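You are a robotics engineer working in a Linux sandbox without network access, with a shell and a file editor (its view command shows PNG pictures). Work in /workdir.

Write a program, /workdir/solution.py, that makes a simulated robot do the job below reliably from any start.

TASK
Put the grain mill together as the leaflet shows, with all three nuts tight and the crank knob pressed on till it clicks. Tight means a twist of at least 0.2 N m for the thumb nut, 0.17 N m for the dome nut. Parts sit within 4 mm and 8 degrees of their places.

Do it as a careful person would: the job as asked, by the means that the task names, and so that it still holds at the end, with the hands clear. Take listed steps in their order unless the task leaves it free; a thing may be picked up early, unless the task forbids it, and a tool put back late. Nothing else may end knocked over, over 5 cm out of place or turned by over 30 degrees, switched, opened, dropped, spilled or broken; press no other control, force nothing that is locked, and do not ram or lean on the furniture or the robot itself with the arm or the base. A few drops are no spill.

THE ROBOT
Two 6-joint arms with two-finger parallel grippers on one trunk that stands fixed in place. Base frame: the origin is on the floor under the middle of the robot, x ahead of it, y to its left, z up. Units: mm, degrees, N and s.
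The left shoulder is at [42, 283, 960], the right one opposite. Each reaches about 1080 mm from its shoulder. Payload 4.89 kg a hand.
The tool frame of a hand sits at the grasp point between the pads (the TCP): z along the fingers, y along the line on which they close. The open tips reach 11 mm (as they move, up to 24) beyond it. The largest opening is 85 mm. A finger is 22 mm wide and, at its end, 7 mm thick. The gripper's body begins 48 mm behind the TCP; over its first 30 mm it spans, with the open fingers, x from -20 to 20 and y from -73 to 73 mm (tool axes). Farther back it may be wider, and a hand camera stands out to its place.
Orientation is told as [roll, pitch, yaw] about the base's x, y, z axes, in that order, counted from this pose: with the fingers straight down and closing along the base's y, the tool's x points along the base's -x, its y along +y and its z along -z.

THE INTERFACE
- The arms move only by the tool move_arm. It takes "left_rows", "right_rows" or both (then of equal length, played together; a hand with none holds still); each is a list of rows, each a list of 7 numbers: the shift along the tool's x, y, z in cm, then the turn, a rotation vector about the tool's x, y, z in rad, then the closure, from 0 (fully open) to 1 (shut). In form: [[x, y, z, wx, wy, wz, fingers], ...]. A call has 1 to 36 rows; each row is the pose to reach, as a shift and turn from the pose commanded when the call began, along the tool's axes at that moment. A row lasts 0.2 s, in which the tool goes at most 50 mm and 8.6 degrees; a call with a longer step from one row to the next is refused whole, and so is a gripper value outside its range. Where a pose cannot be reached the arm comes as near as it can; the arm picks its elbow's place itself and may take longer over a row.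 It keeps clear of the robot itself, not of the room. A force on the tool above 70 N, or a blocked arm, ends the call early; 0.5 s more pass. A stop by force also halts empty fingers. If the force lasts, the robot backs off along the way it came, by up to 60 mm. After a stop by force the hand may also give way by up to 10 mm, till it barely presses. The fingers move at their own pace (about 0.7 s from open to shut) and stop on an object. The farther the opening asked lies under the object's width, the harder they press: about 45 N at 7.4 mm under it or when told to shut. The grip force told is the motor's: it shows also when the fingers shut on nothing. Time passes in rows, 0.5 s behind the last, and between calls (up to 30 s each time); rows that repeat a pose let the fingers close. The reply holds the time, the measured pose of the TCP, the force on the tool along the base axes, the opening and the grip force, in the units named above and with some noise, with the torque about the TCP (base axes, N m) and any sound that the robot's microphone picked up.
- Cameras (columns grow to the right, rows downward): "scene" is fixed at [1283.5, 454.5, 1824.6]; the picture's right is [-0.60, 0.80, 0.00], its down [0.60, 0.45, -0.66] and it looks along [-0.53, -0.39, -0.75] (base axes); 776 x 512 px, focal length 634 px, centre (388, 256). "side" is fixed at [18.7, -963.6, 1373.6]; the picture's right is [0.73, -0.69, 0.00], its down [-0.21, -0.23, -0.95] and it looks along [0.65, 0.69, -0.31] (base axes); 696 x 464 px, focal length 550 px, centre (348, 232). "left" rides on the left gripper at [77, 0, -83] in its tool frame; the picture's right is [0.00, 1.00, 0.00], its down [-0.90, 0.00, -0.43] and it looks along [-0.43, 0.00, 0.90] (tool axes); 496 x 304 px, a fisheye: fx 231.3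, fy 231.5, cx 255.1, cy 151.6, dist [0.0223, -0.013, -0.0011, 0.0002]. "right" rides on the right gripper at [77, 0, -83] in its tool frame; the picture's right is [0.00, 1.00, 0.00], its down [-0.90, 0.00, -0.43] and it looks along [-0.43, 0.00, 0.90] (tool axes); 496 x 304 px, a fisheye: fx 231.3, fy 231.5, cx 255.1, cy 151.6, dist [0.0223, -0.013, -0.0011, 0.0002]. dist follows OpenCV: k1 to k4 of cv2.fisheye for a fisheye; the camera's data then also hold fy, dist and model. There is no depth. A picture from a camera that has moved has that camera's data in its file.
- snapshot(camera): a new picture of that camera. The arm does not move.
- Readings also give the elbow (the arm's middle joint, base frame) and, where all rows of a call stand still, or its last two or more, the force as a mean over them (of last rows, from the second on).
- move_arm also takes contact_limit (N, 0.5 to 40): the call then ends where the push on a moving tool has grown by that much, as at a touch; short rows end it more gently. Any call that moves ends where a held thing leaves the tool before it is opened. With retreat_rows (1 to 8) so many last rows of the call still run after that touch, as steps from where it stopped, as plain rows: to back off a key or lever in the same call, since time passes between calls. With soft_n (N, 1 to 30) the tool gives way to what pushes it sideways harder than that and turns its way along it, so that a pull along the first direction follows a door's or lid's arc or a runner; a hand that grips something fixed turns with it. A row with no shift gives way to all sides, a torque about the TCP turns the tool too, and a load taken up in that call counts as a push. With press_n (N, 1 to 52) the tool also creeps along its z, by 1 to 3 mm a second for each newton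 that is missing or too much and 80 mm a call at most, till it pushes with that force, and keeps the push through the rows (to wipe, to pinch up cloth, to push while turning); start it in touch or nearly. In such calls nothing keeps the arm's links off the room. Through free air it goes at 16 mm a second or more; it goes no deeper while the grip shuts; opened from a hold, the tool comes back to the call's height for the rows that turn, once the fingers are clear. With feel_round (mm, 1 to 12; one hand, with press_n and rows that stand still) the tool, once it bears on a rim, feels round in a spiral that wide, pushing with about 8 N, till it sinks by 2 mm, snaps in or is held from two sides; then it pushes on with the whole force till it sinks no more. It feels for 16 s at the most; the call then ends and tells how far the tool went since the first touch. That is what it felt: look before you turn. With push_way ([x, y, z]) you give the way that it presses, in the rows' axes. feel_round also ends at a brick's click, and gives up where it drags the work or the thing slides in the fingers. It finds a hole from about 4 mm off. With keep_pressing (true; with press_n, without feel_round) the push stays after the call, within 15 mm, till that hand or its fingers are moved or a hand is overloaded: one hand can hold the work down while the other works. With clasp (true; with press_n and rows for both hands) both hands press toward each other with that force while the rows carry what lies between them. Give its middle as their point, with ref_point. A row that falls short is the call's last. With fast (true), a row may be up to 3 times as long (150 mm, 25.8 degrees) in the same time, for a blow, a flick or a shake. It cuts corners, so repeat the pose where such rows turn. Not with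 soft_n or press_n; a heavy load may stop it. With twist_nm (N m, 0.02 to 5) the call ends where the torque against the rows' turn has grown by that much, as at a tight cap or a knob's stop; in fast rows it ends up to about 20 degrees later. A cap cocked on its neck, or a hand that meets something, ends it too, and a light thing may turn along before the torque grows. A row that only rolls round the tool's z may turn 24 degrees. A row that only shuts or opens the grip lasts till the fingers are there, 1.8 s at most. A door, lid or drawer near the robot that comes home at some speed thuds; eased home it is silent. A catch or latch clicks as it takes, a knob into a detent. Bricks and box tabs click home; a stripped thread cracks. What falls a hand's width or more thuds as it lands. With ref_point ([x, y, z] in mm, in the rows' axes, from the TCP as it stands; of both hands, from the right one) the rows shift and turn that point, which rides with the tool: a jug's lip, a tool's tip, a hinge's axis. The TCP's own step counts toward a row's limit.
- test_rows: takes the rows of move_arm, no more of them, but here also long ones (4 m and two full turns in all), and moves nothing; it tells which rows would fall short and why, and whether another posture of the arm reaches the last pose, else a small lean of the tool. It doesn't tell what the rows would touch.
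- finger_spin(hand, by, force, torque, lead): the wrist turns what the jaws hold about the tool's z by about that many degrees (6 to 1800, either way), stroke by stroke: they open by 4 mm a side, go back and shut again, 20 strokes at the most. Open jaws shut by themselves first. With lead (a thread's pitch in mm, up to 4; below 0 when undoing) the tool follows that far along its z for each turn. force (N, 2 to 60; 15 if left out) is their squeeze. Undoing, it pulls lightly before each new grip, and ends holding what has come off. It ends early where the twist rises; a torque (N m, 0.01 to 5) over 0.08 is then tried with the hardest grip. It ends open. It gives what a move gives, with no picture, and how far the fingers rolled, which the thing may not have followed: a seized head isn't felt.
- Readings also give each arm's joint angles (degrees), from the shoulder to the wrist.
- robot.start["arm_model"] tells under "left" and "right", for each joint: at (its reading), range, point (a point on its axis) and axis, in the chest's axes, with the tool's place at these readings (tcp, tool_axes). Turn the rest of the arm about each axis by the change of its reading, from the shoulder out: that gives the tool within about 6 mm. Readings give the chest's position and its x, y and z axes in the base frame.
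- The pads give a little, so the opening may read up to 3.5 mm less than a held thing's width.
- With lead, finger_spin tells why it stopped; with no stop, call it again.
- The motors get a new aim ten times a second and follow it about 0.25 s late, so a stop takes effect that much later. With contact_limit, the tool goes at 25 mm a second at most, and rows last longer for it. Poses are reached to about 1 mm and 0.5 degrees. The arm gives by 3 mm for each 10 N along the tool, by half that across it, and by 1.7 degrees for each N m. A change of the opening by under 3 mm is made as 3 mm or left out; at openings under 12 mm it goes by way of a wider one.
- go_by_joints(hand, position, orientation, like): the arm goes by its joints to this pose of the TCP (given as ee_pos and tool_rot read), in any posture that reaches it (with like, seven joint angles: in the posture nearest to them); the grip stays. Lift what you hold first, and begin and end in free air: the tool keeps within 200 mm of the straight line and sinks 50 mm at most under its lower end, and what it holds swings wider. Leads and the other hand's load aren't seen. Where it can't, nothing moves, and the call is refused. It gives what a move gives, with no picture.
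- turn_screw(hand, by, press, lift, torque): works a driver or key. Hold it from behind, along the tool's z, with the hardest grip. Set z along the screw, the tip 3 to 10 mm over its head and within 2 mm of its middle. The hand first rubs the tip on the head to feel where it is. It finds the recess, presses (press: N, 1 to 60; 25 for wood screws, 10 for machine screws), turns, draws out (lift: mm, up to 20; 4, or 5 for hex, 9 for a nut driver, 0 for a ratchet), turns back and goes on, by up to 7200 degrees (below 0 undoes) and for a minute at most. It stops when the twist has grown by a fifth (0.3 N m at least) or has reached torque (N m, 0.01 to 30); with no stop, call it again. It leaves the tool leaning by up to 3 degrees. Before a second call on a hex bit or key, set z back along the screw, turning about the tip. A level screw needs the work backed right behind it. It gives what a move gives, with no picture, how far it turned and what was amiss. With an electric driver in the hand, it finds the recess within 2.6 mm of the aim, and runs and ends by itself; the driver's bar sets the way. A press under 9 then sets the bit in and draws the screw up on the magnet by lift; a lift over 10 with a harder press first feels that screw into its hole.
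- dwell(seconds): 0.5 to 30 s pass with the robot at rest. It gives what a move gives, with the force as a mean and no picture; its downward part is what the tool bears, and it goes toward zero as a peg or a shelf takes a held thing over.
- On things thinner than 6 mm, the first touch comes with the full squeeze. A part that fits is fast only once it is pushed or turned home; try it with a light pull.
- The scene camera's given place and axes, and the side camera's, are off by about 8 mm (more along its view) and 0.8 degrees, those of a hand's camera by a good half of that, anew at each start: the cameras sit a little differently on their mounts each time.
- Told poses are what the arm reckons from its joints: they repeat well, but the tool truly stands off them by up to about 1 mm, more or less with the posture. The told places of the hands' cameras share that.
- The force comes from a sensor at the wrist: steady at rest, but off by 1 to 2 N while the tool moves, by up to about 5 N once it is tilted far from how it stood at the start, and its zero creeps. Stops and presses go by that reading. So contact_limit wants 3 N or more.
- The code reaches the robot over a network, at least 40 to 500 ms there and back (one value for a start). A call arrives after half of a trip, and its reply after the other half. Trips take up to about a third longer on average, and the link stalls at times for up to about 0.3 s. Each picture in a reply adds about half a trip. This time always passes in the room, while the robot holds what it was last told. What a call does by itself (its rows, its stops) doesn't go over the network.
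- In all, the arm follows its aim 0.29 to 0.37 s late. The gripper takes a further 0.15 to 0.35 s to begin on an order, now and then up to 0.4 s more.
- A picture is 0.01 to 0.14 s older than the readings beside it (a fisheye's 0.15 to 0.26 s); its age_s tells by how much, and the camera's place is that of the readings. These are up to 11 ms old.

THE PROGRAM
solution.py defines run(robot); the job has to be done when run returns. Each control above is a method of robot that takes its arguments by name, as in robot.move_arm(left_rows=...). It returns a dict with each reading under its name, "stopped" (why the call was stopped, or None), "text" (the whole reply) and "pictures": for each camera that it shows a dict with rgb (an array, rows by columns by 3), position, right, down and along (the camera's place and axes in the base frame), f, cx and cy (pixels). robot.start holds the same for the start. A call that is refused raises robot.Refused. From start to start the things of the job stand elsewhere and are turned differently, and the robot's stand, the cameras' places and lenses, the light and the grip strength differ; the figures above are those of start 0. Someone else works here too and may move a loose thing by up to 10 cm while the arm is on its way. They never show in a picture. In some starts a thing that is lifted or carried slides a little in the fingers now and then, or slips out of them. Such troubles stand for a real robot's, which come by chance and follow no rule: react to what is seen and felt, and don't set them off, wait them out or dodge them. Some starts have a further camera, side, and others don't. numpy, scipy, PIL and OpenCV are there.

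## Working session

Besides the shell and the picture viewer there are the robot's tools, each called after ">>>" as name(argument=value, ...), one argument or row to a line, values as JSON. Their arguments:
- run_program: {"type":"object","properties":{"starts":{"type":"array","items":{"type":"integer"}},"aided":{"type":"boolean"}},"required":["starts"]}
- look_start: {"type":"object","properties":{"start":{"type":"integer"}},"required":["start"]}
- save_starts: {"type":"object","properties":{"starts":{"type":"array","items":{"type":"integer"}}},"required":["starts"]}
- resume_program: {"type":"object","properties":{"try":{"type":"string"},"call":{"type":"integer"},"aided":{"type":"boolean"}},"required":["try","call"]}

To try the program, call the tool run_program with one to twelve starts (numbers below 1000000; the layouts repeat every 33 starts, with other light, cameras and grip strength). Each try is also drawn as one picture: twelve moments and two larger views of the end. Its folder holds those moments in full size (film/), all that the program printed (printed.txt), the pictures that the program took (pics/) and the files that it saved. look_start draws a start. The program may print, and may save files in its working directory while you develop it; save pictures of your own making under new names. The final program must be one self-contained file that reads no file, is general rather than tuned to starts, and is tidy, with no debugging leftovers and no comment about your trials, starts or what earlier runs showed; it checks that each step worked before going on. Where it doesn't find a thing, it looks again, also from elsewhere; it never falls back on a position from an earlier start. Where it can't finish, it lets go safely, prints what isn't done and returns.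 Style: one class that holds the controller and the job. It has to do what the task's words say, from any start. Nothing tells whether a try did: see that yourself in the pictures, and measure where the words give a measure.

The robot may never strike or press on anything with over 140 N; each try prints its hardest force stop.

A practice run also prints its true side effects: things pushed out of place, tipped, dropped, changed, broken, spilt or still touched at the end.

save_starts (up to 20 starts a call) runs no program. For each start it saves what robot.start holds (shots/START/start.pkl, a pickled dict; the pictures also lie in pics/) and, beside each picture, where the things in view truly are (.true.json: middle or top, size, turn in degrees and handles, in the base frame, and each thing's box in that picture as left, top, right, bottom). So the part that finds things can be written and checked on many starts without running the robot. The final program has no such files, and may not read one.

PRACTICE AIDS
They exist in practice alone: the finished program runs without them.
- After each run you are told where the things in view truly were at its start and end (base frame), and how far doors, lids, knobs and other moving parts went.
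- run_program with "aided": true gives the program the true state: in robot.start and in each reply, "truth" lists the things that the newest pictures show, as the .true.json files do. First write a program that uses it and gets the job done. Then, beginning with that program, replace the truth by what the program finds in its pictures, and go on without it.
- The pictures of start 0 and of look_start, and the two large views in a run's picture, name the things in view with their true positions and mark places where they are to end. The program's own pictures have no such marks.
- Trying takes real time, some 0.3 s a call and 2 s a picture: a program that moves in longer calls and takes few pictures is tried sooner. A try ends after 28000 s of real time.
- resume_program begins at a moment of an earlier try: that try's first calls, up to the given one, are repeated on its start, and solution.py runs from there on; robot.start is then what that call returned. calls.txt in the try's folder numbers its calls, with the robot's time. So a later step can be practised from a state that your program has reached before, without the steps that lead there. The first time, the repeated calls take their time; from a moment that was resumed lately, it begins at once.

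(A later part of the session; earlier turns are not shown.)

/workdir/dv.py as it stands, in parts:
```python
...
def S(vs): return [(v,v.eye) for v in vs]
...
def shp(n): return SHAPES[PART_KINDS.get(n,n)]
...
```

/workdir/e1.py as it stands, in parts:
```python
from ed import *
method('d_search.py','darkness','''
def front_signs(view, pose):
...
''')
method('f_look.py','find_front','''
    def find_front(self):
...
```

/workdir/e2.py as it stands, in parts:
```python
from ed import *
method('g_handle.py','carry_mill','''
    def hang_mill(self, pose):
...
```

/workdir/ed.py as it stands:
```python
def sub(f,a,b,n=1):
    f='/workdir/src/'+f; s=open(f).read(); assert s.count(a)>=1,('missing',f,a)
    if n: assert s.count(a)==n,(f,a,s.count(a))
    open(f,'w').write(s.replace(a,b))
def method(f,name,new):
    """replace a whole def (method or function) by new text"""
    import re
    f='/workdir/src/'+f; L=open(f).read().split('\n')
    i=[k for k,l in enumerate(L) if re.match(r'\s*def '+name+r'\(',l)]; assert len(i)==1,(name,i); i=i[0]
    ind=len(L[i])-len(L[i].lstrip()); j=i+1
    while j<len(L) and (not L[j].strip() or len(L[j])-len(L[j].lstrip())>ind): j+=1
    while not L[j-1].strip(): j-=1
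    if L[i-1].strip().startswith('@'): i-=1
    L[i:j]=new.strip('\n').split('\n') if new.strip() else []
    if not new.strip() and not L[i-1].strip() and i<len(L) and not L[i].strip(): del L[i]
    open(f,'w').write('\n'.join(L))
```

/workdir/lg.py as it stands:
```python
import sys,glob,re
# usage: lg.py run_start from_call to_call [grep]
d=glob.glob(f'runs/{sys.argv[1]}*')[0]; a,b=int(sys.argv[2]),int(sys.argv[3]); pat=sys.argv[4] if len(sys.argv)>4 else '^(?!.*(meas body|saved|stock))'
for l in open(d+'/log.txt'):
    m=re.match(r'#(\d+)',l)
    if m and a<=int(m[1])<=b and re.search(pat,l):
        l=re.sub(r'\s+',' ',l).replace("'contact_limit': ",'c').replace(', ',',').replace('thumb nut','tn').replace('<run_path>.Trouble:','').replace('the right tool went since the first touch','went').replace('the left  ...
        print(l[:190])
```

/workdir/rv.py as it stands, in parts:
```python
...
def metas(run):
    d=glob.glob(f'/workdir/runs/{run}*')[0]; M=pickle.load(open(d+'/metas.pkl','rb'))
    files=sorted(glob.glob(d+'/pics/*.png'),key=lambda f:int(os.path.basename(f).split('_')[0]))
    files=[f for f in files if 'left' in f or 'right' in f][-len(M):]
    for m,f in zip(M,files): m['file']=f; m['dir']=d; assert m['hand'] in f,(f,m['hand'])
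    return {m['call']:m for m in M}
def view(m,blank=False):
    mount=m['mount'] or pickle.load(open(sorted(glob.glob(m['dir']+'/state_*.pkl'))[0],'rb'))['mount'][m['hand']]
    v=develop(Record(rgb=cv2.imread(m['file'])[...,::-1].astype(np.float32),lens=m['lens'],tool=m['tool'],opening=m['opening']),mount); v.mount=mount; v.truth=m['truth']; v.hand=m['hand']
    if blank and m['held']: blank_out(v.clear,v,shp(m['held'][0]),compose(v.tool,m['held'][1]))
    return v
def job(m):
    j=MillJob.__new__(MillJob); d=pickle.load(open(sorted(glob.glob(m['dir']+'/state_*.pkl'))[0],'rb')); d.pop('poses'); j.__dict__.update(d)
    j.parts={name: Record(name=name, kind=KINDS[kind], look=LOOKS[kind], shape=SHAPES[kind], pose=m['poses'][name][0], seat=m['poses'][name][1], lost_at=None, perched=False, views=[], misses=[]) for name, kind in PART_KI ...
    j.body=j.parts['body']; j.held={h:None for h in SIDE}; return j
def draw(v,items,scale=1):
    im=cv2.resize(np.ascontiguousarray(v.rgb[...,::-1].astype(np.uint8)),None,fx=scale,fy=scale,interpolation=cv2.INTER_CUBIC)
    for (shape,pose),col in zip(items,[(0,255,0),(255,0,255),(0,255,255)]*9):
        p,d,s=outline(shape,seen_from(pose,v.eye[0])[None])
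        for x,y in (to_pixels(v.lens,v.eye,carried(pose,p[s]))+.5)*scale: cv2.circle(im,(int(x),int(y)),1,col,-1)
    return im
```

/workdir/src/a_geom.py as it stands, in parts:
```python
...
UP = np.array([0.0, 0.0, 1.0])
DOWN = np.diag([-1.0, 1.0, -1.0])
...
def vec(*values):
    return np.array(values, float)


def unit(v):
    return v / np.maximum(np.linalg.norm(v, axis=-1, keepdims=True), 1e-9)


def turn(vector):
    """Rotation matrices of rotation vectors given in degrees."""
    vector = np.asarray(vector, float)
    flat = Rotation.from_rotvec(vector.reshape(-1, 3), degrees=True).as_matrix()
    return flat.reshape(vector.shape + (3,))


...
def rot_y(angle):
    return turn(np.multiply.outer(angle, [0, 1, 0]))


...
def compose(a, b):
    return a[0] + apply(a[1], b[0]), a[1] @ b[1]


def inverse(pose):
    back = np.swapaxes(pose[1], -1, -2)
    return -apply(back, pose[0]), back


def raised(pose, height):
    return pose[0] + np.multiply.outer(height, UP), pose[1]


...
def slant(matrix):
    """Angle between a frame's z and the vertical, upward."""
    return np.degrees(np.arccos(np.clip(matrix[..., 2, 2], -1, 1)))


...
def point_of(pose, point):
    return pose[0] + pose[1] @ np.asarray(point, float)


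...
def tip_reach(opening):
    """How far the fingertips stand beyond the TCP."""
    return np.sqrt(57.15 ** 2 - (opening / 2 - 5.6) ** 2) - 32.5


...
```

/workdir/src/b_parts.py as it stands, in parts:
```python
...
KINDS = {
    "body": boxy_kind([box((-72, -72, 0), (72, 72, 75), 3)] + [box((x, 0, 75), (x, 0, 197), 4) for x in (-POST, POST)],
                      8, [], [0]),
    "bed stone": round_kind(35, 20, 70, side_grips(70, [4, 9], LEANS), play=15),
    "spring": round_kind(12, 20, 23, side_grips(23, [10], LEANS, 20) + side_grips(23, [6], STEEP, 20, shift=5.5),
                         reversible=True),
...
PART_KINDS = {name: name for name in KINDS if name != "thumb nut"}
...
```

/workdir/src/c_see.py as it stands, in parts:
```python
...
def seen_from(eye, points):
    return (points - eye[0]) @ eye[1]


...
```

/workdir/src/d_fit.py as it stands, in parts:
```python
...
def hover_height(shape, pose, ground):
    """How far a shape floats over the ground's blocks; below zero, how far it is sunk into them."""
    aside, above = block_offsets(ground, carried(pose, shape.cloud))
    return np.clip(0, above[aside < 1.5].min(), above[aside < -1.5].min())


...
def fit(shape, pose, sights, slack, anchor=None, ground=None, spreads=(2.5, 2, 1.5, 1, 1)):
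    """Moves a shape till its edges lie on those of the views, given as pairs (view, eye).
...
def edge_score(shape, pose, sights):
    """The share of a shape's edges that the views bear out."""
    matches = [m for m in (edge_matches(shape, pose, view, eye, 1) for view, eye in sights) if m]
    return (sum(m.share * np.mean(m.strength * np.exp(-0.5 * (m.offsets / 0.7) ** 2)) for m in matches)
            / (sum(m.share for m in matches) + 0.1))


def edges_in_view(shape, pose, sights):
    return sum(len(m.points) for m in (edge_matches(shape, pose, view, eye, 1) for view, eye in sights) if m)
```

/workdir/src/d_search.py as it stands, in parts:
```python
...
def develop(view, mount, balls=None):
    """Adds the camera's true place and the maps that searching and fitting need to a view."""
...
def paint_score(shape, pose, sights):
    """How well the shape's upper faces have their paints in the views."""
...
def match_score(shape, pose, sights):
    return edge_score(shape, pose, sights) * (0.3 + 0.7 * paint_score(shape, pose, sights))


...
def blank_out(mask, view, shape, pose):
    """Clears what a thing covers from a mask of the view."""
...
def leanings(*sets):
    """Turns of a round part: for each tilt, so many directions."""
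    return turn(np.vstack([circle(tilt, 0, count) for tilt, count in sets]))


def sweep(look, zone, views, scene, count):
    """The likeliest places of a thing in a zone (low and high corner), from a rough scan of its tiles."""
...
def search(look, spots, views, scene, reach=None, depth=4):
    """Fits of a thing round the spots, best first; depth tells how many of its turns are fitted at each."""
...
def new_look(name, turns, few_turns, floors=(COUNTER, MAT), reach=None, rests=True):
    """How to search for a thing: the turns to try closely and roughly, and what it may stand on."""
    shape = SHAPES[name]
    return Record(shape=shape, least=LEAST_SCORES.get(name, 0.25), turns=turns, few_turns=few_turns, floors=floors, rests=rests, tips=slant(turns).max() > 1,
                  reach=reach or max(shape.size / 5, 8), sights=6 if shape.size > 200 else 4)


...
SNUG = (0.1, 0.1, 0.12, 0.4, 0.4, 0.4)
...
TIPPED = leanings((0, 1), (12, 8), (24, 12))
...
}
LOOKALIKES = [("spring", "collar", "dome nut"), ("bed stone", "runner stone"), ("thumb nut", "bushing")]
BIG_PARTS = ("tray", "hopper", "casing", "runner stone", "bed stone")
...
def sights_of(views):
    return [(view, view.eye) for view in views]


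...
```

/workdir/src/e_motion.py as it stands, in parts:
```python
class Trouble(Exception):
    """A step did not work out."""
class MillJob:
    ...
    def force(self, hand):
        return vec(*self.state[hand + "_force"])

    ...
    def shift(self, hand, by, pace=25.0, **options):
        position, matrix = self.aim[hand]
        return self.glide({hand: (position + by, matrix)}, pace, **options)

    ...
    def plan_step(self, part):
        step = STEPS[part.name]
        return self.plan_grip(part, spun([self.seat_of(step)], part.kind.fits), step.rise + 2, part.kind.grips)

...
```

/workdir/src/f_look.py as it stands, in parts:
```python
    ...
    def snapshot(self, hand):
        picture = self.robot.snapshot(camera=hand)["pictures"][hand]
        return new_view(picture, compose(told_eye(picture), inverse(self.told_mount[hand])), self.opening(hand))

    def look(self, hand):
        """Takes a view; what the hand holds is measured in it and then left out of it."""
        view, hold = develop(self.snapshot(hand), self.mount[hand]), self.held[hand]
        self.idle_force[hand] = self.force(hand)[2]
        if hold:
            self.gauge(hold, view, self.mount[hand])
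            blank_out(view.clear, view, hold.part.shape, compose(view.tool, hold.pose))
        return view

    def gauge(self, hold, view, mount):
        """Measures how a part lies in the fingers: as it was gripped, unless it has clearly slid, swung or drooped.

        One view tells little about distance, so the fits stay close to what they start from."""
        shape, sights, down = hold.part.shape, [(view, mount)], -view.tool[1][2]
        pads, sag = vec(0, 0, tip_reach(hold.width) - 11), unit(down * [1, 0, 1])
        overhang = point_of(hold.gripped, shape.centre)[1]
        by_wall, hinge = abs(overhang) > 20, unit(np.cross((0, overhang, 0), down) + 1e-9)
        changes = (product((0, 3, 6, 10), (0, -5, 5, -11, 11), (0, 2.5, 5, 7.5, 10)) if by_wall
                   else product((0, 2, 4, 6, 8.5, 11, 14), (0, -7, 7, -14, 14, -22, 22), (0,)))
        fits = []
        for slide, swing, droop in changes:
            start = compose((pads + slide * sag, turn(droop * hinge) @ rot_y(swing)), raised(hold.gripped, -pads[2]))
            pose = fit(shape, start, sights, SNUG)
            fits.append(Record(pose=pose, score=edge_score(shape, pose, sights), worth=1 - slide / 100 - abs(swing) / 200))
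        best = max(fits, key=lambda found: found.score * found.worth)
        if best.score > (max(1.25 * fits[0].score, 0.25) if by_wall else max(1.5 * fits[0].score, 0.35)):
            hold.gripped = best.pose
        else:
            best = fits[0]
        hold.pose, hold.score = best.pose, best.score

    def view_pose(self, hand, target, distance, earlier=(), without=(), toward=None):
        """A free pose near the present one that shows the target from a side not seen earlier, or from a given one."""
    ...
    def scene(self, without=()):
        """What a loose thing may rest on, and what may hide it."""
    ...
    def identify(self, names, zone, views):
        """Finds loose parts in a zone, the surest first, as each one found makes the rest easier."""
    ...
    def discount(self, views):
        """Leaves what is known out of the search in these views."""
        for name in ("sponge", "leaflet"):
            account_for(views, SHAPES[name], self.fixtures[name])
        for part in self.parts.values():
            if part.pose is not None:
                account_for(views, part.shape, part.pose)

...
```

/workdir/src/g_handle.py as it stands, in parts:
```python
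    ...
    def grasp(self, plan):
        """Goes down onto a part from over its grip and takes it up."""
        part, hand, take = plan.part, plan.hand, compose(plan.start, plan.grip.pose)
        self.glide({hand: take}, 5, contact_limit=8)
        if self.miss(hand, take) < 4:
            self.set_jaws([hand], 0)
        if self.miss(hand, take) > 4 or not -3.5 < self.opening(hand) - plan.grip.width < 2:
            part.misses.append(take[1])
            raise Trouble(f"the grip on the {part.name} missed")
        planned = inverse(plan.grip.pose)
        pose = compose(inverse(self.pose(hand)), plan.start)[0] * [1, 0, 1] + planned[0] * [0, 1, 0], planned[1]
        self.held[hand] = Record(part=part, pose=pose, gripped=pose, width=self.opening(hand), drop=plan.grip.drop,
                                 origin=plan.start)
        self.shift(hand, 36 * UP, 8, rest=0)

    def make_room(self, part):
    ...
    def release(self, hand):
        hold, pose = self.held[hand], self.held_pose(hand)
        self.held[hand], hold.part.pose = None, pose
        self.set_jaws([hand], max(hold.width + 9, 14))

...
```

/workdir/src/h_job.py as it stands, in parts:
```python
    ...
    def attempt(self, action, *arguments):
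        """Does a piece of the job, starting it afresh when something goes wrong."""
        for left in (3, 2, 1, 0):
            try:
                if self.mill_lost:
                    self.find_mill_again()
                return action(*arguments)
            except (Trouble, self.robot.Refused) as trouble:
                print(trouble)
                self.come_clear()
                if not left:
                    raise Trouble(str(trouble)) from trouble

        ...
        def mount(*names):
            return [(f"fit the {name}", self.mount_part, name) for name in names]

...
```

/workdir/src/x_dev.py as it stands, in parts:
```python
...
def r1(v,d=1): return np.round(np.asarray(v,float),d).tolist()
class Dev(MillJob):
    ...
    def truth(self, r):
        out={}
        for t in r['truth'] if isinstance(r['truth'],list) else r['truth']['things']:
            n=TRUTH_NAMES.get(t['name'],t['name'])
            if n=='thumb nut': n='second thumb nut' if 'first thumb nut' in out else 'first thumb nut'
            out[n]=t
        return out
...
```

```bash
cd /workdir && cat gt2.py; python3 - <<'EOF'
import glob,re
for d in sorted(glob.glob('/workdir/runs/03[34]_start*')):
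    cur=None; out=[]
    for l in open(d+'/log.txt'):
        if '==' in l: cur=l.split('==')[1].split('cpu')[0].strip()
        if 'gauge' in l and not any(k in cur for k in('casing','hopper','tray')):
            e=re.search(r'err \[(.*?)\] tilt (\d+)/(\d+)',l)
            bad=e and (max(abs(float(x)) for x in e[1].split(','))>3.5 or abs(int(e[2])-int(e[3]))>5)
            if 'SLID' in l or bad: print(d[-12:],cur[-12:],l.strip()[:130].replace('gauge',''))
EOF
```

```text
from gt import *
j=MillJob.__new__(MillJob)
for run,k,m,name,ref,t in cases():
    v=view(m); part=Record(shape=shp(name)); hold=Record(part=part,gripped=ref,pose=ref,width=m['opening'])
    t0=time.time(); j.gauge(hold,v,v.mount); dt=time.time()-t0
    e0=point_of(compose(v.tool,ref),part.shape.centre)-t['centre']; P=compose(v.tool,hold.pose); e1=point_of(P,part.shape.centre)-t['centre']
    if hold.gripped is not ref or name in('casing','hopper','tray') or np.linalg.norm(e0)>3.2:
        print(run,k,name,'SLID' if hold.gripped is not ref else '    ',r1(e0),r1(e1),f"{hold.score:.2f} tilt {slant(compose(v.tool,ref)[1]):.0f}>{slant(P[1]):.0f}/{t['tilt']} {dt:.1f}s")
/033_start66 unt_dome_nut #530 t1405    SLID [0.4, 0.0, 1.9] [-0.2, -0.1, 0.0] 0.46 err [-0.3, 1.4, -0.3] tilt 0/0 yaw 5/-62
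/033_start68 _part spring #93 t262    [0.2, 0.0, 0.2] [-0.1, -0.1, -0.2] 0.41 err [0.2, 0.4, 0.2] tilt 0/178 yaw 165/149
/033_start68 _part spring #95 t266    [0.1, 0.0, 0.1] [-0.1, -0.4, -0.2] 0.40 err [-0.6, 0.9, -0.2] tilt 0/178 yaw 166/150
/033_start68 mount_bridge #226 t602    SLID [0.9, 0.0, 1.7] [-0.1, 0.1, -0.1] 0.44 err [-0.3, -0.1, -0.0] tilt 1/1 yaw 90/90
/033_start69 _part spring #78 t243    [0.0, 0.0, -0.0] [-0.0, 0.3, -0.0] 0.45 err [0.4, -0.8, -1.3] tilt 1/178 yaw 165/46
/033_start69 _part spring #80 t247    [-0.0, -0.0, -0.1] [0.0, 0.2, 0.1] 0.47 err [0.1, -1.0, -1.6] tilt 0/179 yaw 165/46
/033_start69 _part collar #406 t1046    SLID [-3.2, -0.0, 0.3] [0.0, -13.5, -0.0] 0.36 err [3.5, -1.0, -2.7] tilt 13/0 yaw -23/-67
/033_start69 _part collar #408 t1049    [-0.0, -0.1, -0.1] [0.0, 0.4, -0.0] 0.33 err [1.8, -1.3, -3.4] tilt 0/13 yaw -23/-67
034_start107 umb nut True #378 t1049    SLID [0.8, 0.1, 2.1] [0.1, -0.8, -0.0] 0.56 err [0.4, 0.4, -0.5] tilt 1/0 yaw 45/-59
034_start110 rt bed stone #55 t165    SLID [0.2, 0.1, 2.3] [0.0, -0.2, 0.0] 0.61 err [0.6, 0.0, -0.7] tilt 0/1 yaw -45/36
034_start113 mount_bridge #222 t586    SLID [5.8, -0.0, 2.1] [-0.1, 22.3, 0.1] 0.49 err [-0.1, -4.9, -2.1] tilt 22/2 yaw 90/90
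034_start113 mount_bridge #224 t589    [-0.1, 0.0, -0.1] [0.2, -0.0, -0.1] 0.53 err [-0.1, -4.3, -3.6] tilt 0/20 yaw 90/90
034_start113 unt_dome_nut #540 t1323    SLID [0.7, 0.1, 2.1] [-0.2, -0.4, 0.1] 0.39 err [-0.2, -0.0, 0.8] tilt 0/1 yaw 18/56
034_start117 _part collar #444 t1195    [-0.5, 0.1, -0.5] [0.0, 1.4, 0.0] 0.45 err [-0.2, -0.1, -1.1] tilt 1/179 yaw 157/79
034_start117 _part collar #446 t1200    [-0.5, 0.1, -0.5] [0.0, 1.2, 0.1] 0.51 err [-0.6, 0.9, -0.7] tilt 54/126 yaw 165/82
034_start117 _part collar #448 t1204    [-0.4, 0.1, -0.4] [-0.0, 1.0, -0.1] 0.47 err [0.4, 0.5, -1.1] tilt 0/180 yaw 157/79
034_start120 umb nut True #274 t708    SLID [-1.3, -0.0, -0.6] [0.0, -6.5, 0.0] 0.51 err [1.3, -1.4, 0.4] tilt 7/4 yaw -91/159
034_start120 _part collar #378 t969    [-0.2, 0.1, -0.2] [0.1, 0.8, 0.1] 0.56 err [1.2, -1.2, 0.6] tilt 1/179 yaw -123/-48
034_start120 _part collar #380 t972    [-0.1, 0.1, -0.1] [-0.0, 0.7, -0.0] 0.49 err [0.9, -1.2, 0.9] tilt 0/179 yaw -123/-48
034_start121 rt bed stone #67 t211    SLID [0.2, 0.0, 6.0] [0.1, -1.3, -0.0] 0.52 err [1.1, -0.4, -3.6] tilt 1/1 yaw -44/102
034_start121 rt bed stone #84 t253    SLID [-0.0, 0.2, 3.9] [0.0, -0.6, -0.0] 0.61 err [1.4, 0.2, -2.0] tilt 1/0 yaw -44/102
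```

```bash
cd /workdir && cat gt.py; cat > gt3.py <<'EOF'
from rv import *
from itertools import product
ims=[]
for run,c in(('033_start69',406),('033_start69',408),('034_start113',222),('034_start113',224),('034_start120',274),('034_start110',187),('034_start121',67)):
    M=metas(run); m=M[c]; first=c if c not in(408,224) else c-2
    name,ref=M[first]['held']; v=view(m); shape=shp(name); sights=[(v,v.mount)]; down=-v.tool[1][2]
    pads, sag = vec(0, 0, tip_reach(m['opening']) - 11), unit(down * [1, 0, 1]); R=[]
    for slide,swing in product((0, 2, 4, 6, 8.5, 11, 14), (0, -7, 7, -14, 14, -22, 22)):
        start = compose((pads + slide * sag, rot_y(swing)), raised(ref, -pads[2])); pose=fit(shape,start,sights,SNUG)
        R.append((round(float(edge_score(shape,pose,sights)),2),slide,swing,edges_in_view(shape,pose,sights),round(float(paint_score(shape,pose,sights)),2),pose))
    print(run,c,name,R[0][:5]); S=sorted(R,key=lambda r:-r[0]); print('   ',[r[:5] for r in S[:6]])
    ims.append(draw(v,[(shape,compose(v.tool,R[0][5])),(shape,compose(v.tool,S[0][5]))],2)[200:608,200:800])
ims.append(ims[0]*0); ims.append(ims[0]*0)
cv2.imwrite('v_g.png',np.vstack([np.hstack(ims[k:k+3]) for k in(0,3,6)]))
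EOF
OMP_NUM_THREADS=1 python3 gt3.py
```

```text
from rv import *
import time
def cases():
    for run in ['027_start20','027_start25','027_start5','027_start9','029_start12','029_start20','029_start29','029_start7','032']+sys.argv[1:]:
        M=metas(run); ref=None; n=0
        for k,m in M.items():
            if not m['held']: ref=None; continue
            name,pose=m['held']
            if ref is None: ref,n=pose,0
            n+=1
            ts=[t for nn,t in m['truth'].items() if PART_KINDS.get(nn)==PART_KINDS[name]]
            if not ts or n>2: continue
            c=point_of(compose(m['tool'],ref),shp(name).centre); t=min(ts,key=lambda t:np.linalg.norm(vec(*t['centre'])-c))
            yield run,k,m,name,ref,t
TIGHT=(0.1,0.1,0.12,0.4,0.4,0.4)
def hyps(name,ref,v,width):
    shape,sights,sag=shp(name),[(v,v.mount)],unit(-v.tool[1][2]*[1,0,1]); out=[]
    for slide,swing in product((0,2,4,6,8.5,11,14),(0,-7,7,-14,14,-22,22)):
        start=compose((vec(0,0,tip_reach(width)-11)+slide*sag,rot_y(swing)),raised(ref,11-tip_reach(width)))
        pose=fit(shape,start,sights,TIGHT); out.append((edge_score(shape,pose,sights),slide,swing,pose))
    return out
if __name__=='__main__':
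    R=[]
    for run,k,m,name,ref,t in cases():
        v=view(m); sag=unit(-v.tool[1][2]*[1,0,1]); row=[run,k,name,t]
        for s in (0,5):
            H=hyps(name,(ref[0]-s*sag,ref[1]),v,m['opening']); row.append([(a,b,c,point_of(compose(v.tool,p),shp(name).centre)-t['centre']) for a,b,c,p in H])
        R.append(row)
    pickle.dump(R,open('gt.pkl','wb'))
033_start69 406 collar (0.23, 0, 0, 54, 0.0)
    [(0.35, 0, -14, 51, 0.0), (0.3, 14, -14, 75, 0.0), (0.29, 0, -7, 53, 0.0), (0.29, 14, -7, 75, 0.0), (0.28, 4, -22, 52, 0.0), (0.27, 2, -14, 55, 0.0)]
033_start69 408 collar (0.21, 0, 0, 55, 0.0)
    [(0.32, 0, -14, 51, 0.0), (0.25, 2, 22, 58, 0.0), (0.24, 4, -22, 55, 0.0), (0.22, 0, -22, 50, 0.0), (0.22, 2, -7, 56, 0.0), (0.22, 6, 14, 63, 0.0)]
034_start113 222 bridge (0.31, 0, 0, 105, 0.01)
    [(0.49, 0, 22, 59, 0.19), (0.43, 4, 0, 107, 0.13), (0.38, 2, 0, 103, 0.02), (0.34, 6, 0, 121, 0.01), (0.33, 6, -7, 123, 0.01), (0.31, 0, 0, 105, 0.01)]
034_start113 224 bridge (0.23, 0, 0, 104, 0.09)
    [(0.52, 0, 22, 59, 0.29), (0.47, 2, 0, 98, 0.18), (0.4, 4, 0, 110, 0.0), (0.34, 6, 0, 122, 0.0), (0.31, 8.5, 0, 128, 0.0), (0.3, 4, 14, 75, 0.42)]
034_start120 274 second thumb nut (0.41, 0, 0, 68, 0.0)
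    [(0.53, 0, -7, 66, 0.0), (0.48, 2, -14, 64, 0.34), (0.46, 0, -14, 63, 0.46), (0.45, 2, -7, 66, 0.0), (0.44, 4, -22, 56, 0.15), (0.43, 2, -22, 55, 0.26)]
034_start110 187 hopper (0.13, 0, 0, 236, 0.0)
    [(0.19, 0, 22, 210, 0.36), (0.18, 0, 14, 234, 0.0), (0.17, 2, 14, 236, 0.0), (0.17, 2, 22, 210, 0.37), (0.17, 6, 7, 250, 0.0), (0.16, 0, 7, 245, 0.0)]
034_start121 67 bed stone (0.22, 0, 0, 99, 0.0)
    [(0.52, 6, 0, 103, 0.0), (0.41, 4, 0, 101, 0.0), (0.38, 8.5, 0, 103, 0.0), (0.37, 6, -7, 104, 0.0), (0.36, 2, 7, 98, 0.0), (0.36, 8.5, -7, 104, 0.0)]
```

View /workdir/v_g.png

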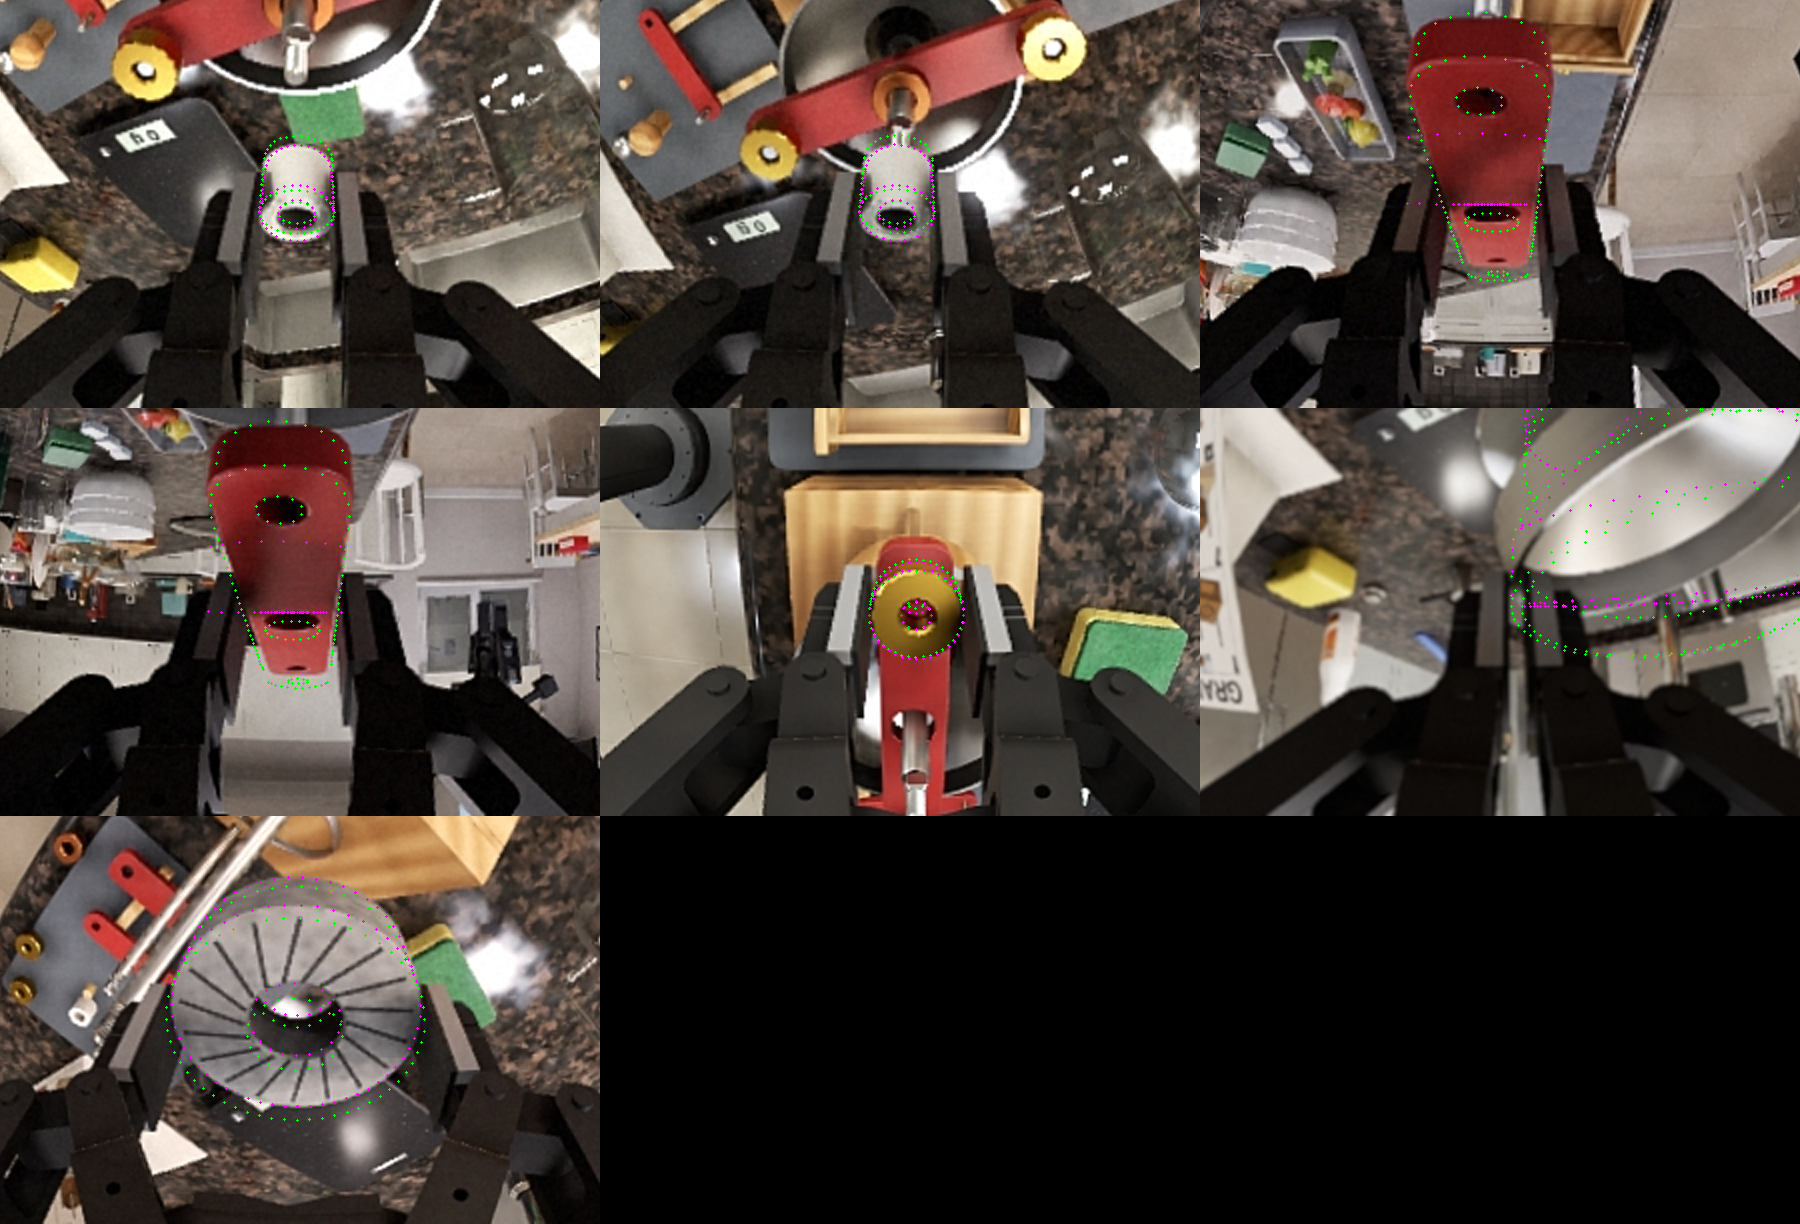

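```bash
cd /workdir && cat > e3.py <<'EOF'
from ed import *
method('f_look.py','look','''
    def look(self, hand):
        """Takes a view; what the hand holds is measured in it and then left out of it."""
        view, hold = develop(self.snapshot(hand), self.mount[hand]), self.held[hand]
        self.idle_force[hand] = self.force(hand)[2]
        if hold:
            self.gauge(hold, view, self.mount[hand])
            blank_out(view.clear, view, hold.part.shape, compose(view.tool, hold.pose))
            tips = seen_from(hold.pose, vec(-11, 0, 0, 11, 0, 0).reshape(2, 3) + tip_reach(hold.width) * UP)
            loose = hold.part.kind.height - tips[:, 2].min() < 3.5 or hold.by_wall and hold.score < 0.18
            if loose and len(hold.part.misses) < 3:
                hold.part.misses.append(compose(hold.origin, inverse(hold.pose))[1])
                raise Trouble(f"the {hold.part.name} has slid in the fingers")
        return view
''')
method('f_look.py','gauge','''
    def gauge(self, hold, view, mount):
        """Measures how a part lies in the fingers: as it was gripped, unless it has clearly slid, swung or drooped.

        One view tells little about distance, so the fits stay close to what they start from."""
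        shape, sights, down = hold.part.shape, [(view, mount)], -view.tool[1][2]
        pads, sag = vec(0, 0, tip_reach(hold.width) - 11), unit(down * [1, 0, 1])
        hinge = unit(np.cross(point_of(hold.gripped, shape.centre) * [0, 1, 0], down) + 1e-9)
        changes = (product((0, 3, 6, 10), (0, -5, 5, -11, 11), (0, 2.5, 5, 7.5, 10)) if hold.by_wall
                   else product((0, 2, 4, 6, 8.5, 11, 14), (0, -7, 7, -14, 14, -22, 22), (0,)))
        fits, edges = [], edges_in_view(shape, hold.gripped, sights) + 1
        for slide, swing, droop in changes:
            start = compose((pads + slide * sag, turn(droop * hinge) @ rot_y(swing)), raised(hold.gripped, -pads[2]))
            pose = fit(shape, start, sights, SNUG)
            likely = (1 - (slide + abs(swing)) / 100) * min(1.15 * edges_in_view(shape, pose, sights) / edges, 1)
            fits.append(Record(pose=pose, score=likely * edge_score(shape, pose, sights)))
        best = max(fits, key=lambda found: found.score)
        if best.score > (max(1.2 * fits[0].score, 0.22) if hold.by_wall else max(1.45 * fits[0].score, 0.32)):
            hold.gripped = best.pose
        else:
            best = fits[0]
        hold.pose, hold.score = best.pose, best.score
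''')
sub('g_handle.py','''                                 origin=plan.start)
        self.shift(hand, 36 * UP, 8, rest=0)
''','''                                 origin=plan.start, by_wall=abs(point_of(pose, part.shape.centre)[1]) > 20)
        self.shift(hand, 36 * UP, 8, rest=3 * self.held[hand].by_wall)
        if self.held[hand].by_wall:
            self.look(hand)
''')
sub('h_job.py','for left in (3, 2, 1, 0):\n            try:','for left in range(5, -1, -1):\n            try:')
sub('d_search.py','''LOOKALIKES =''','''FALLEN_LOOKS = {name: new_look(name, np.vstack([TIPPED, leanings((40, 16), (tilt, 24))]), leanings((0, 1), (15, 4), (tilt, 8)))
                for name, tilt in (("bed stone", 90), ("runner stone", 90), ("casing", 90), ("hopper", 56))}
LOOKALIKES =''')
sub('f_look.py','''        part.pose = None
        if last is not None and attempt < 2:''','''        part.pose, part.look = None, FALLEN_LOOKS.get(part.name, part.look)
        if last is not None and attempt < 2:''')
EOF
python3 e3.py && ./mk.sh && sed -i 's/hold=Record(part=part,gripped=ref,pose=ref,width=m\[.opening.\])/hold=Record(part=part,gripped=ref,pose=ref,width=m["opening"],by_wall=name in("casing","hopper","tray"))/' gt2.py && cat >> gt2.py <<'EOF'
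    tips = seen_from(hold.pose, vec(-11, 0, 0, 11, 0, 0).reshape(2, 3) + tip_reach(hold.width) * UP); bite=KINDS[PART_KINDS[name]].height-tips[:,2].min()
    if bite<6.5: print('      BITE',run,k,name,round(bite,1))
EOF
export OMP_NUM_THREADS=1; time python3 gt2.py 033_start66 033_start68 033_start69 033_start76 034_start107 034_start110 034_start113 034_start115 034_start117 034_start120 034_start121 034_start122 | grep -v " tray" | grep -E "SLID|BITE|hopper"
```

```text
027_start25 145 casing SLID [2.7, -2.1, 0.8] [1.8, -3.1, -1.2] 0.35 tilt 0>3/1 1.6s
027_start25 147 casing SLID [3.2, -2.0, 0.5] [2.3, -3.0, -1.5] 0.39 tilt 1>1/1 1.2s
027_start25 166 hopper      [-0.8, 0.9, 0.1] [-0.8, 0.8, 0.1] 0.35 tilt 0>1/0 2.2s
027_start25 168 hopper      [-0.1, 0.5, -0.5] [-0.1, 0.5, -0.6] 0.37 tilt 1>1/1 2.2s
027_start5 168 casing SLID [0.3, -6.7, 3.1] [-0.9, -3.9, -1.8] 0.48 tilt 0>5/5 1.0s
027_start5 170 casing SLID [0.9, -6.3, 3.5] [-0.1, -3.5, -1.7] 0.49 tilt 6>0/0 1.0s
027_start5 188 hopper      [-1.1, -4.2, 0.4] [-1.1, -4.1, 0.3] 0.34 tilt 0>1/0 1.7s
027_start5 190 hopper      [-0.9, -3.4, 0.4] [-1.0, -3.3, 0.3] 0.35 tilt 1>1/0 1.8s
029_start12 172 casing SLID [3.4, -1.9, 3.5] [0.3, -1.7, -1.4] 0.36 tilt 0>5/4 1.3s
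      BITE 029_start12 172 casing 6.0
029_start12 174 casing SLID [3.9, -2.1, 3.9] [1.6, -5.7, -1.9] 0.35 tilt 2>5/2 1.1s
029_start12 193 hopper SLID [3.9, -0.1, 7.0] [-1.6, -1.2, 0.7] 0.42 tilt 0>7/7 2.1s
029_start12 195 hopper SLID [4.0, 0.2, 7.0] [-1.5, -0.9, 0.7] 0.41 tilt 0>8/7 1.8s
029_start20 188 hopper SLID [1.2, 1.0, 1.4] [0.5, -0.4, -0.8] 0.60 tilt 0>1/1 1.7s
029_start20 190 hopper SLID [1.0, 1.7, 2.2] [0.3, 0.3, -0.0] 0.58 tilt 1>1/1 1.9s
029_start7 168 casing SLID [1.9, 1.1, 5.8] [0.5, -1.1, -1.0] 0.47 tilt 0>4/4 1.1s
      BITE 029_start7 168 casing 5.8
029_start7 170 casing SLID [2.2, 0.9, 5.5] [1.6, 0.1, -2.1] 0.48 tilt 2>1/2 1.2s
      BITE 029_start7 170 casing 4.4
029_start7 189 hopper      [0.0, -1.4, 0.0] [-0.1, -1.2, -0.2] 0.39 tilt 0>1/1 1.8s
029_start7 191 hopper      [0.5, -1.0, 0.3] [0.4, -0.9, 0.2] 0.36 tilt 1>0/0 1.8s
033_start66 156 casing SLID [3.7, -0.1, 2.2] [0.6, -0.1, 0.4] 0.41 tilt 0>6/3 1.2s
033_start66 158 casing SLID [3.5, -0.3, 2.4] [0.4, 0.1, -2.6] 0.46 tilt 6>3/5 1.3s
      BITE 033_start66 158 casing 5.8
033_start66 177 hopper      [-0.6, 1.3, -0.9] [-0.5, 1.2, -0.7] 0.41 tilt 0>0/1 1.7s
033_start66 179 hopper      [-0.3, 1.9, -1.5] [-0.2, 1.9, -1.2] 0.40 tilt 0>0/2 1.7s
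033_start66 530 dome nut SLID [-0.4, 1.4, 1.6] [-0.3, 1.4, -0.3] 0.45 tilt 0>0/0 0.4s
033_start68 175 casing SLID [4.5, -0.5, 2.5] [3.0, -3.0, -1.6] 0.36 tilt 0>4/4 1.1s
033_start68 177 casing SLID [4.9, -0.2, 3.1] [4.3, -1.1, -1.9] 0.36 tilt 4>1/1 1.1s
      BITE 033_start68 177 casing 6.0
033_start68 196 hopper SLID [2.0, 2.7, 2.0] [1.3, 1.1, -0.5] 0.48 tilt 0>2/3 1.7s
033_start68 198 hopper SLID [2.3, 2.6, 2.0] [1.6, 1.1, -0.7] 0.43 tilt 2>0/0 1.7s
033_start68 226 bridge SLID [-0.3, -0.1, 1.9] [-0.3, -0.1, -0.0] 0.43 tilt 1>1/1 0.4s
033_start69 178 hopper      [1.4, 0.9, 0.0] [1.3, 0.7, -0.2] 0.49 tilt 0>1/0 1.8s
033_start69 180 hopper      [1.1, 0.1, 0.6] [1.1, -0.2, 0.3] 0.48 tilt 1>0/0 1.9s
033_start76 156 casing SLID [3.7, -0.6, 3.4] [0.7, -0.3, -1.3] 0.43 tilt 0>5/4 1.1s
033_start76 158 casing SLID [3.7, -1.1, 3.0] [0.8, -0.6, -1.9] 0.44 tilt 5>0/0 1.4s
033_start76 177 hopper SLID [1.4, 1.9, 2.3] [0.6, 0.4, 0.0] 0.60 tilt 0>1/1 1.8s
033_start76 179 hopper SLID [0.2, 2.3, 1.7] [-0.5, 0.9, -0.6] 0.59 tilt 1>0/0 1.8s
034_start107 170 casing SLID [2.6, 0.3, -0.0] [2.6, 0.3, -2.9] 0.43 tilt 0>1/0 1.4s
      BITE 034_start107 170 casing 6.3
034_start107 172 casing SLID [2.9, 0.7, 0.1] [2.9, 0.8, -2.8] 0.43 tilt 1>0/0 1.2s
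      BITE 034_start107 172 casing 6.3
034_start107 192 hopper      [0.7, 3.6, 0.4] [0.7, 3.4, 0.1] 0.36 tilt 0>1/1 1.9s
034_start107 194 hopper      [0.4, 3.1, 0.6] [0.3, 2.9, 0.3] 0.35 tilt 1>0/1 1.8s
034_start107 378 second thumb nut SLID [0.6, 0.4, 1.8] [0.4, 0.4, -0.5] 0.55 tilt 0>1/0 0.4s
034_start107 380 second thumb nut SLID [1.6, 0.4, 1.7] [1.4, 0.3, -0.5] 0.59 tilt 1>0/1 0.4s
034_start110 55 bed stone SLID [0.7, -0.2, 1.6] [0.6, 0.0, -0.7] 0.59 tilt 1>0/1 0.5s
034_start110 168 casing SLID [2.9, -1.1, 0.8] [2.2, -1.9, -1.1] 0.40 tilt 2>2/3 1.1s
034_start110 187 hopper      [10.0, 6.6, 19.4] [10.0, 6.6, 19.4] 0.13 tilt 0>1/17 1.9s
034_start110 189 hopper SLID [-4.9, 8.1, 9.4] [-2.7, -0.7, 1.4] 0.33 tilt 1>15/15 1.9s
034_start113 194 hopper      [0.7, 1.3, 0.2] [0.6, 1.0, 0.0] 0.46 tilt 0>0/0 1.9s
034_start113 196 hopper      [0.8, 2.1, 0.5] [0.8, 2.0, 0.4] 0.44 tilt 0>0/1 2.1s
034_start113 224 bridge SLID [-0.1, -2.4, 2.1] [-0.1, -2.3, -0.4] 0.46 tilt 22>20/20 0.4s
034_start113 540 dome nut SLID [-0.0, -0.0, 3.0] [-0.2, -0.0, 0.8] 0.38 tilt 0>0/1 0.5s
034_start115 143 casing SLID [2.5, -1.1, 0.8] [2.5, -0.9, -2.2] 0.41 tilt 0>1/1 1.2s
      BITE 034_start115 143 casing 5.8
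034_start115 145 casing SLID [2.5, -1.5, 0.1] [2.5, -1.3, -2.8] 0.41 tilt 1>0/0 1.2s
      BITE 034_start115 145 casing 6.0
034_start115 164 hopper SLID [4.4, -2.2, 3.9] [3.6, -0.7, -1.8] 0.44 tilt 0>3/3 1.8s
034_start115 166 hopper SLID [4.5, -2.0, 4.4] [3.8, -0.7, -1.3] 0.43 tilt 2>0/1 1.8s
034_start117 190 hopper      [-0.4, 2.0, 2.6] [-0.5, 1.8, 2.4] 0.37 tilt 0>1/0 1.7s
034_start117 192 hopper SLID [-0.4, 1.9, 2.2] [-1.1, 0.5, 0.4] 0.43 tilt 1>2/1 1.7s
034_start120 176 hopper      [0.1, -2.5, -0.1] [0.0, -2.3, -0.2] 0.39 tilt 0>0/0 1.8s
034_start120 178 hopper      [0.3, -2.3, 0.5] [0.2, -2.2, 0.3] 0.35 tilt 0>0/1 1.7s
034_start120 274 second thumb nut SLID [1.4, 0.0, 0.1] [1.3, -1.4, 0.4] 0.48 tilt 0>7/4 0.4s
034_start121 67 bed stone SLID [1.2, -0.5, 2.4] [1.1, -0.4, -3.6] 0.48 tilt 0>1/1 0.4s
      BITE 034_start121 67 bed stone 5.7
034_start121 84 bed stone SLID [1.3, 0.1, 1.9] [1.4, 0.2, -2.0] 0.59 tilt 0>1/0 0.4s
034_start122 180 hopper SLID [1.5, -1.4, 1.2] [0.9, -0.0, -0.6] 0.46 tilt 0>1/1 1.8s
034_start122 182 hopper SLID [1.0, -1.4, 0.8] [0.4, -0.0, -1.1] 0.49 tilt 1>0/1 1.9s
real	5m30.122s
user	5m9.464s
sys	0m0.612s
```

```bash
cd /workdir && python3 lg.py 034_start110 186 400 | cut -c1-200 | head -40
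```

```text
#187 t514 gauge [0.0,-0.0,0.0] [0.1,0.4,-0.0] 0.13 err [10.0,6.6,19.4] tilt 1/17 yaw -30/-141 
#187 t514 meas casing focus 1 0.53 [-0.6,-0.3,-0.0] [0.0,-0.0,0.0] err [0.7,-0.5,0.0] tilt 0/0 yaw -30/87 
#189 t519 gauge SLID [-1.4,-6.5,10.2] [7.2,-11.5,-5.6] 0.37 err [-2.7,-0.7,1.4] tilt 15/15 yaw -29/-148 
#189 t519 meas casing focus 2 0.53 [-0.6,0.3,-0.0] [-0.0,-0.0,-0.0] err [0.9,-0.9,-0.0] tilt 0/0 yaw -30/87 
#191 t526 l {c5} [43.7,-30.4,267.8] F [-0.2,0.2,0.7] Mz -0.01 op 0.0 26.9 q -1 STOP 12 (left hand): the held thing left the tool 
#191 t526 !!!! CLEAR  the hopper slipped out of the fingers 
#199 t550 HUNT hopper 0 
#207 t568 HUNT hopper 1 
#234 t632 HUNT hopper 2 
#234 t632 !!!! CLEAR  the hopper was not found 
#242 t686 HUNT hopper 0 
#250 t705 HUNT hopper 1 
#277 t768 HUNT hopper 2 
#277 t768 !!!! CLEAR  the hopper was not found 
#285 t823 HUNT hopper 0 
#293 t841 HUNT hopper 1 
#320 t904 HUNT hopper 2 
#320 t904 !!!! CLEAR  the hopper was not found 
#321 t938 !!!! CLEAR NoneType: None 
```

```bash
cd /workdir && cat > fh.py <<'EOF'
from rv import *
import time
M=metas('034_start110'); cs=[c for c in M if 191<c<=207]; print(cs)
for group,att in(([c for c in cs if c<=199],0),([c for c in cs if c>199],1)):
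    j=job(M[group[-1]]); views=[view(M[c]) for c in group]; part=j.parts['hopper']; part.pose=None; part.look=FALLEN_LOOKS['hopper']
    last=point_of(j.body.pose,(43.7,-30.4,0)); last=compose(M[189]['tool'],M[189]['held'][1])[0]
    print(last,[v.truth.get('hopper') for v in views][:2])
    j.discount(views); t=time.time()
    j.identify(['hopper'],last[:2]+np.array([[-1,-1],[1,1]])*(130+90*att),views)
    print(att,time.time()-t,part.pose and (r1(point_of(part.pose,part.shape.centre)),slant(part.pose[1]),match_score(part.shape,part.pose,sights_of(views))))
    if part.pose:
        p=j.plan_step(part); print(p and (p.hand,p.score,slant(compose(p.start,p.grip.pose)[1]@DOWN)))
        cv2.imwrite('v_h.png',np.hstack([draw(v,[(part.shape,part.pose)]) for v in views[:3]]))
EOF
OMP_NUM_THREADS=1 python3 fh.py
```

```text
[194, 197, 199, 201, 203, 205, 207]
[ 719.23633115  -82.92777796 1161.90691411] [{'name': 'grain hopper', 'centre': [841.0, -33.0, 968.0], 'size': [108.0, 108.0, 57.0], 'yaw': 99.0, 'tilt': 56, 'foot_top_z': [903.0, 1034.0]}, {'name': 'grain hopper', 'centre': [841.0, -33.0, 968.0], 'size': [108.0, 108.0, 57.0], 'yaw': 99.0, 'tilt': 56, 'foot_top_z': [903.0, 1034.0]}]
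0 2.2555058002471924 None
[ 719.23633115  -82.92777796 1161.90691411] [{'name': 'grain hopper', 'centre': [841.0, -33.0, 968.0], 'size': [108.0, 108.0, 57.0], 'yaw': 99.0, 'tilt': 56, 'foot_top_z': [903.0, 1034.0]}, {'name': 'grain hopper', 'centre': [841.0, -33.0, 968.0], 'size': [108.0, 108.0, 57.0], 'yaw': 99.0, 'tilt': 56, 'foot_top_z': [903.0, 1034.0]}]
1 3.5965826511383057 None
```

```bash
cd /workdir && cat > fh2.py <<'EOF'
from rv import *
M=metas('034_start110'); cs=[c for c in M if 191<c<=207]
j=job(M[cs[-1]]); views=[view(M[c]) for c in cs]; look=FALLEN_LOOKS['hopper']; sc=j.scene(['hopper'])
F=search(look,[vec(841,-33,968)],views,sc,None,8)
for f in F[:6]: print(round(f.score,2),r1(f.centre),round(slant(f.pose[1])),len(f.sights),round(edge_score(look.shape,f.pose,f.sights),2),round(paint_score(look.shape,f.pose,f.sights),2),round(hover_height(look.shape,f.pose,sc.ground),1))
ims=[draw(v,[(look.shape,F[0].pose)] if F else []) for v in views]; ims.append(ims[0]*0); ims.append(ims[0]*0)
cv2.imwrite('v_h.png',np.vstack([np.hstack(ims[k:k+3]) for k in(0,3,6)]))
print({n:r1(p[0]) for n,p in j.fixtures.items()}, j.body.pose[0])
print(sweep(look,vec(719,-83)+np.array([[-1,-1],[1,1]])*130,views[:3],sc,5))
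EOF
OMP_NUM_THREADS=1 python3 fh2.py
```

```text
0.15 [844.5, -36.0, 968.9] 55 2 0.39 0.17 0.6
0.14 [845.5, -36.0, 969.3] 55 2 0.38 0.16 1.1
0.12 [836.8, -48.0, 981.4] 56 2 0.36 0.17 -2.8
0.12 [836.8, -48.0, 981.4] 56 2 0.36 0.17 -2.8
0.11 [862.5, -42.9, 956.8] 25 2 0.24 0.29 -0.3
0.11 [862.1, -43.0, 956.8] 24 2 0.23 0.29 -0.3
{'small board': [699.9, -305.7, 914.9], 'long board': [705.5, 257.8, 915.0], 'scale': [841.8, -301.3, 913.2], 'sponge': [879.9, -120.8, 914.9], 'leaflet': [710.8, -426.5, 914.9]} [720.20384768 -81.42851925 915.00255428]
[array([838.2466685 , -39.56000137, 972.47452605]), array([ 843.67666499, -131.65666835,  972.44553895]), array([ 827.38666598, -147.94666735,  972.47130493]), array([ 778.51666705, -213.10666529,  972.46164206])]
```

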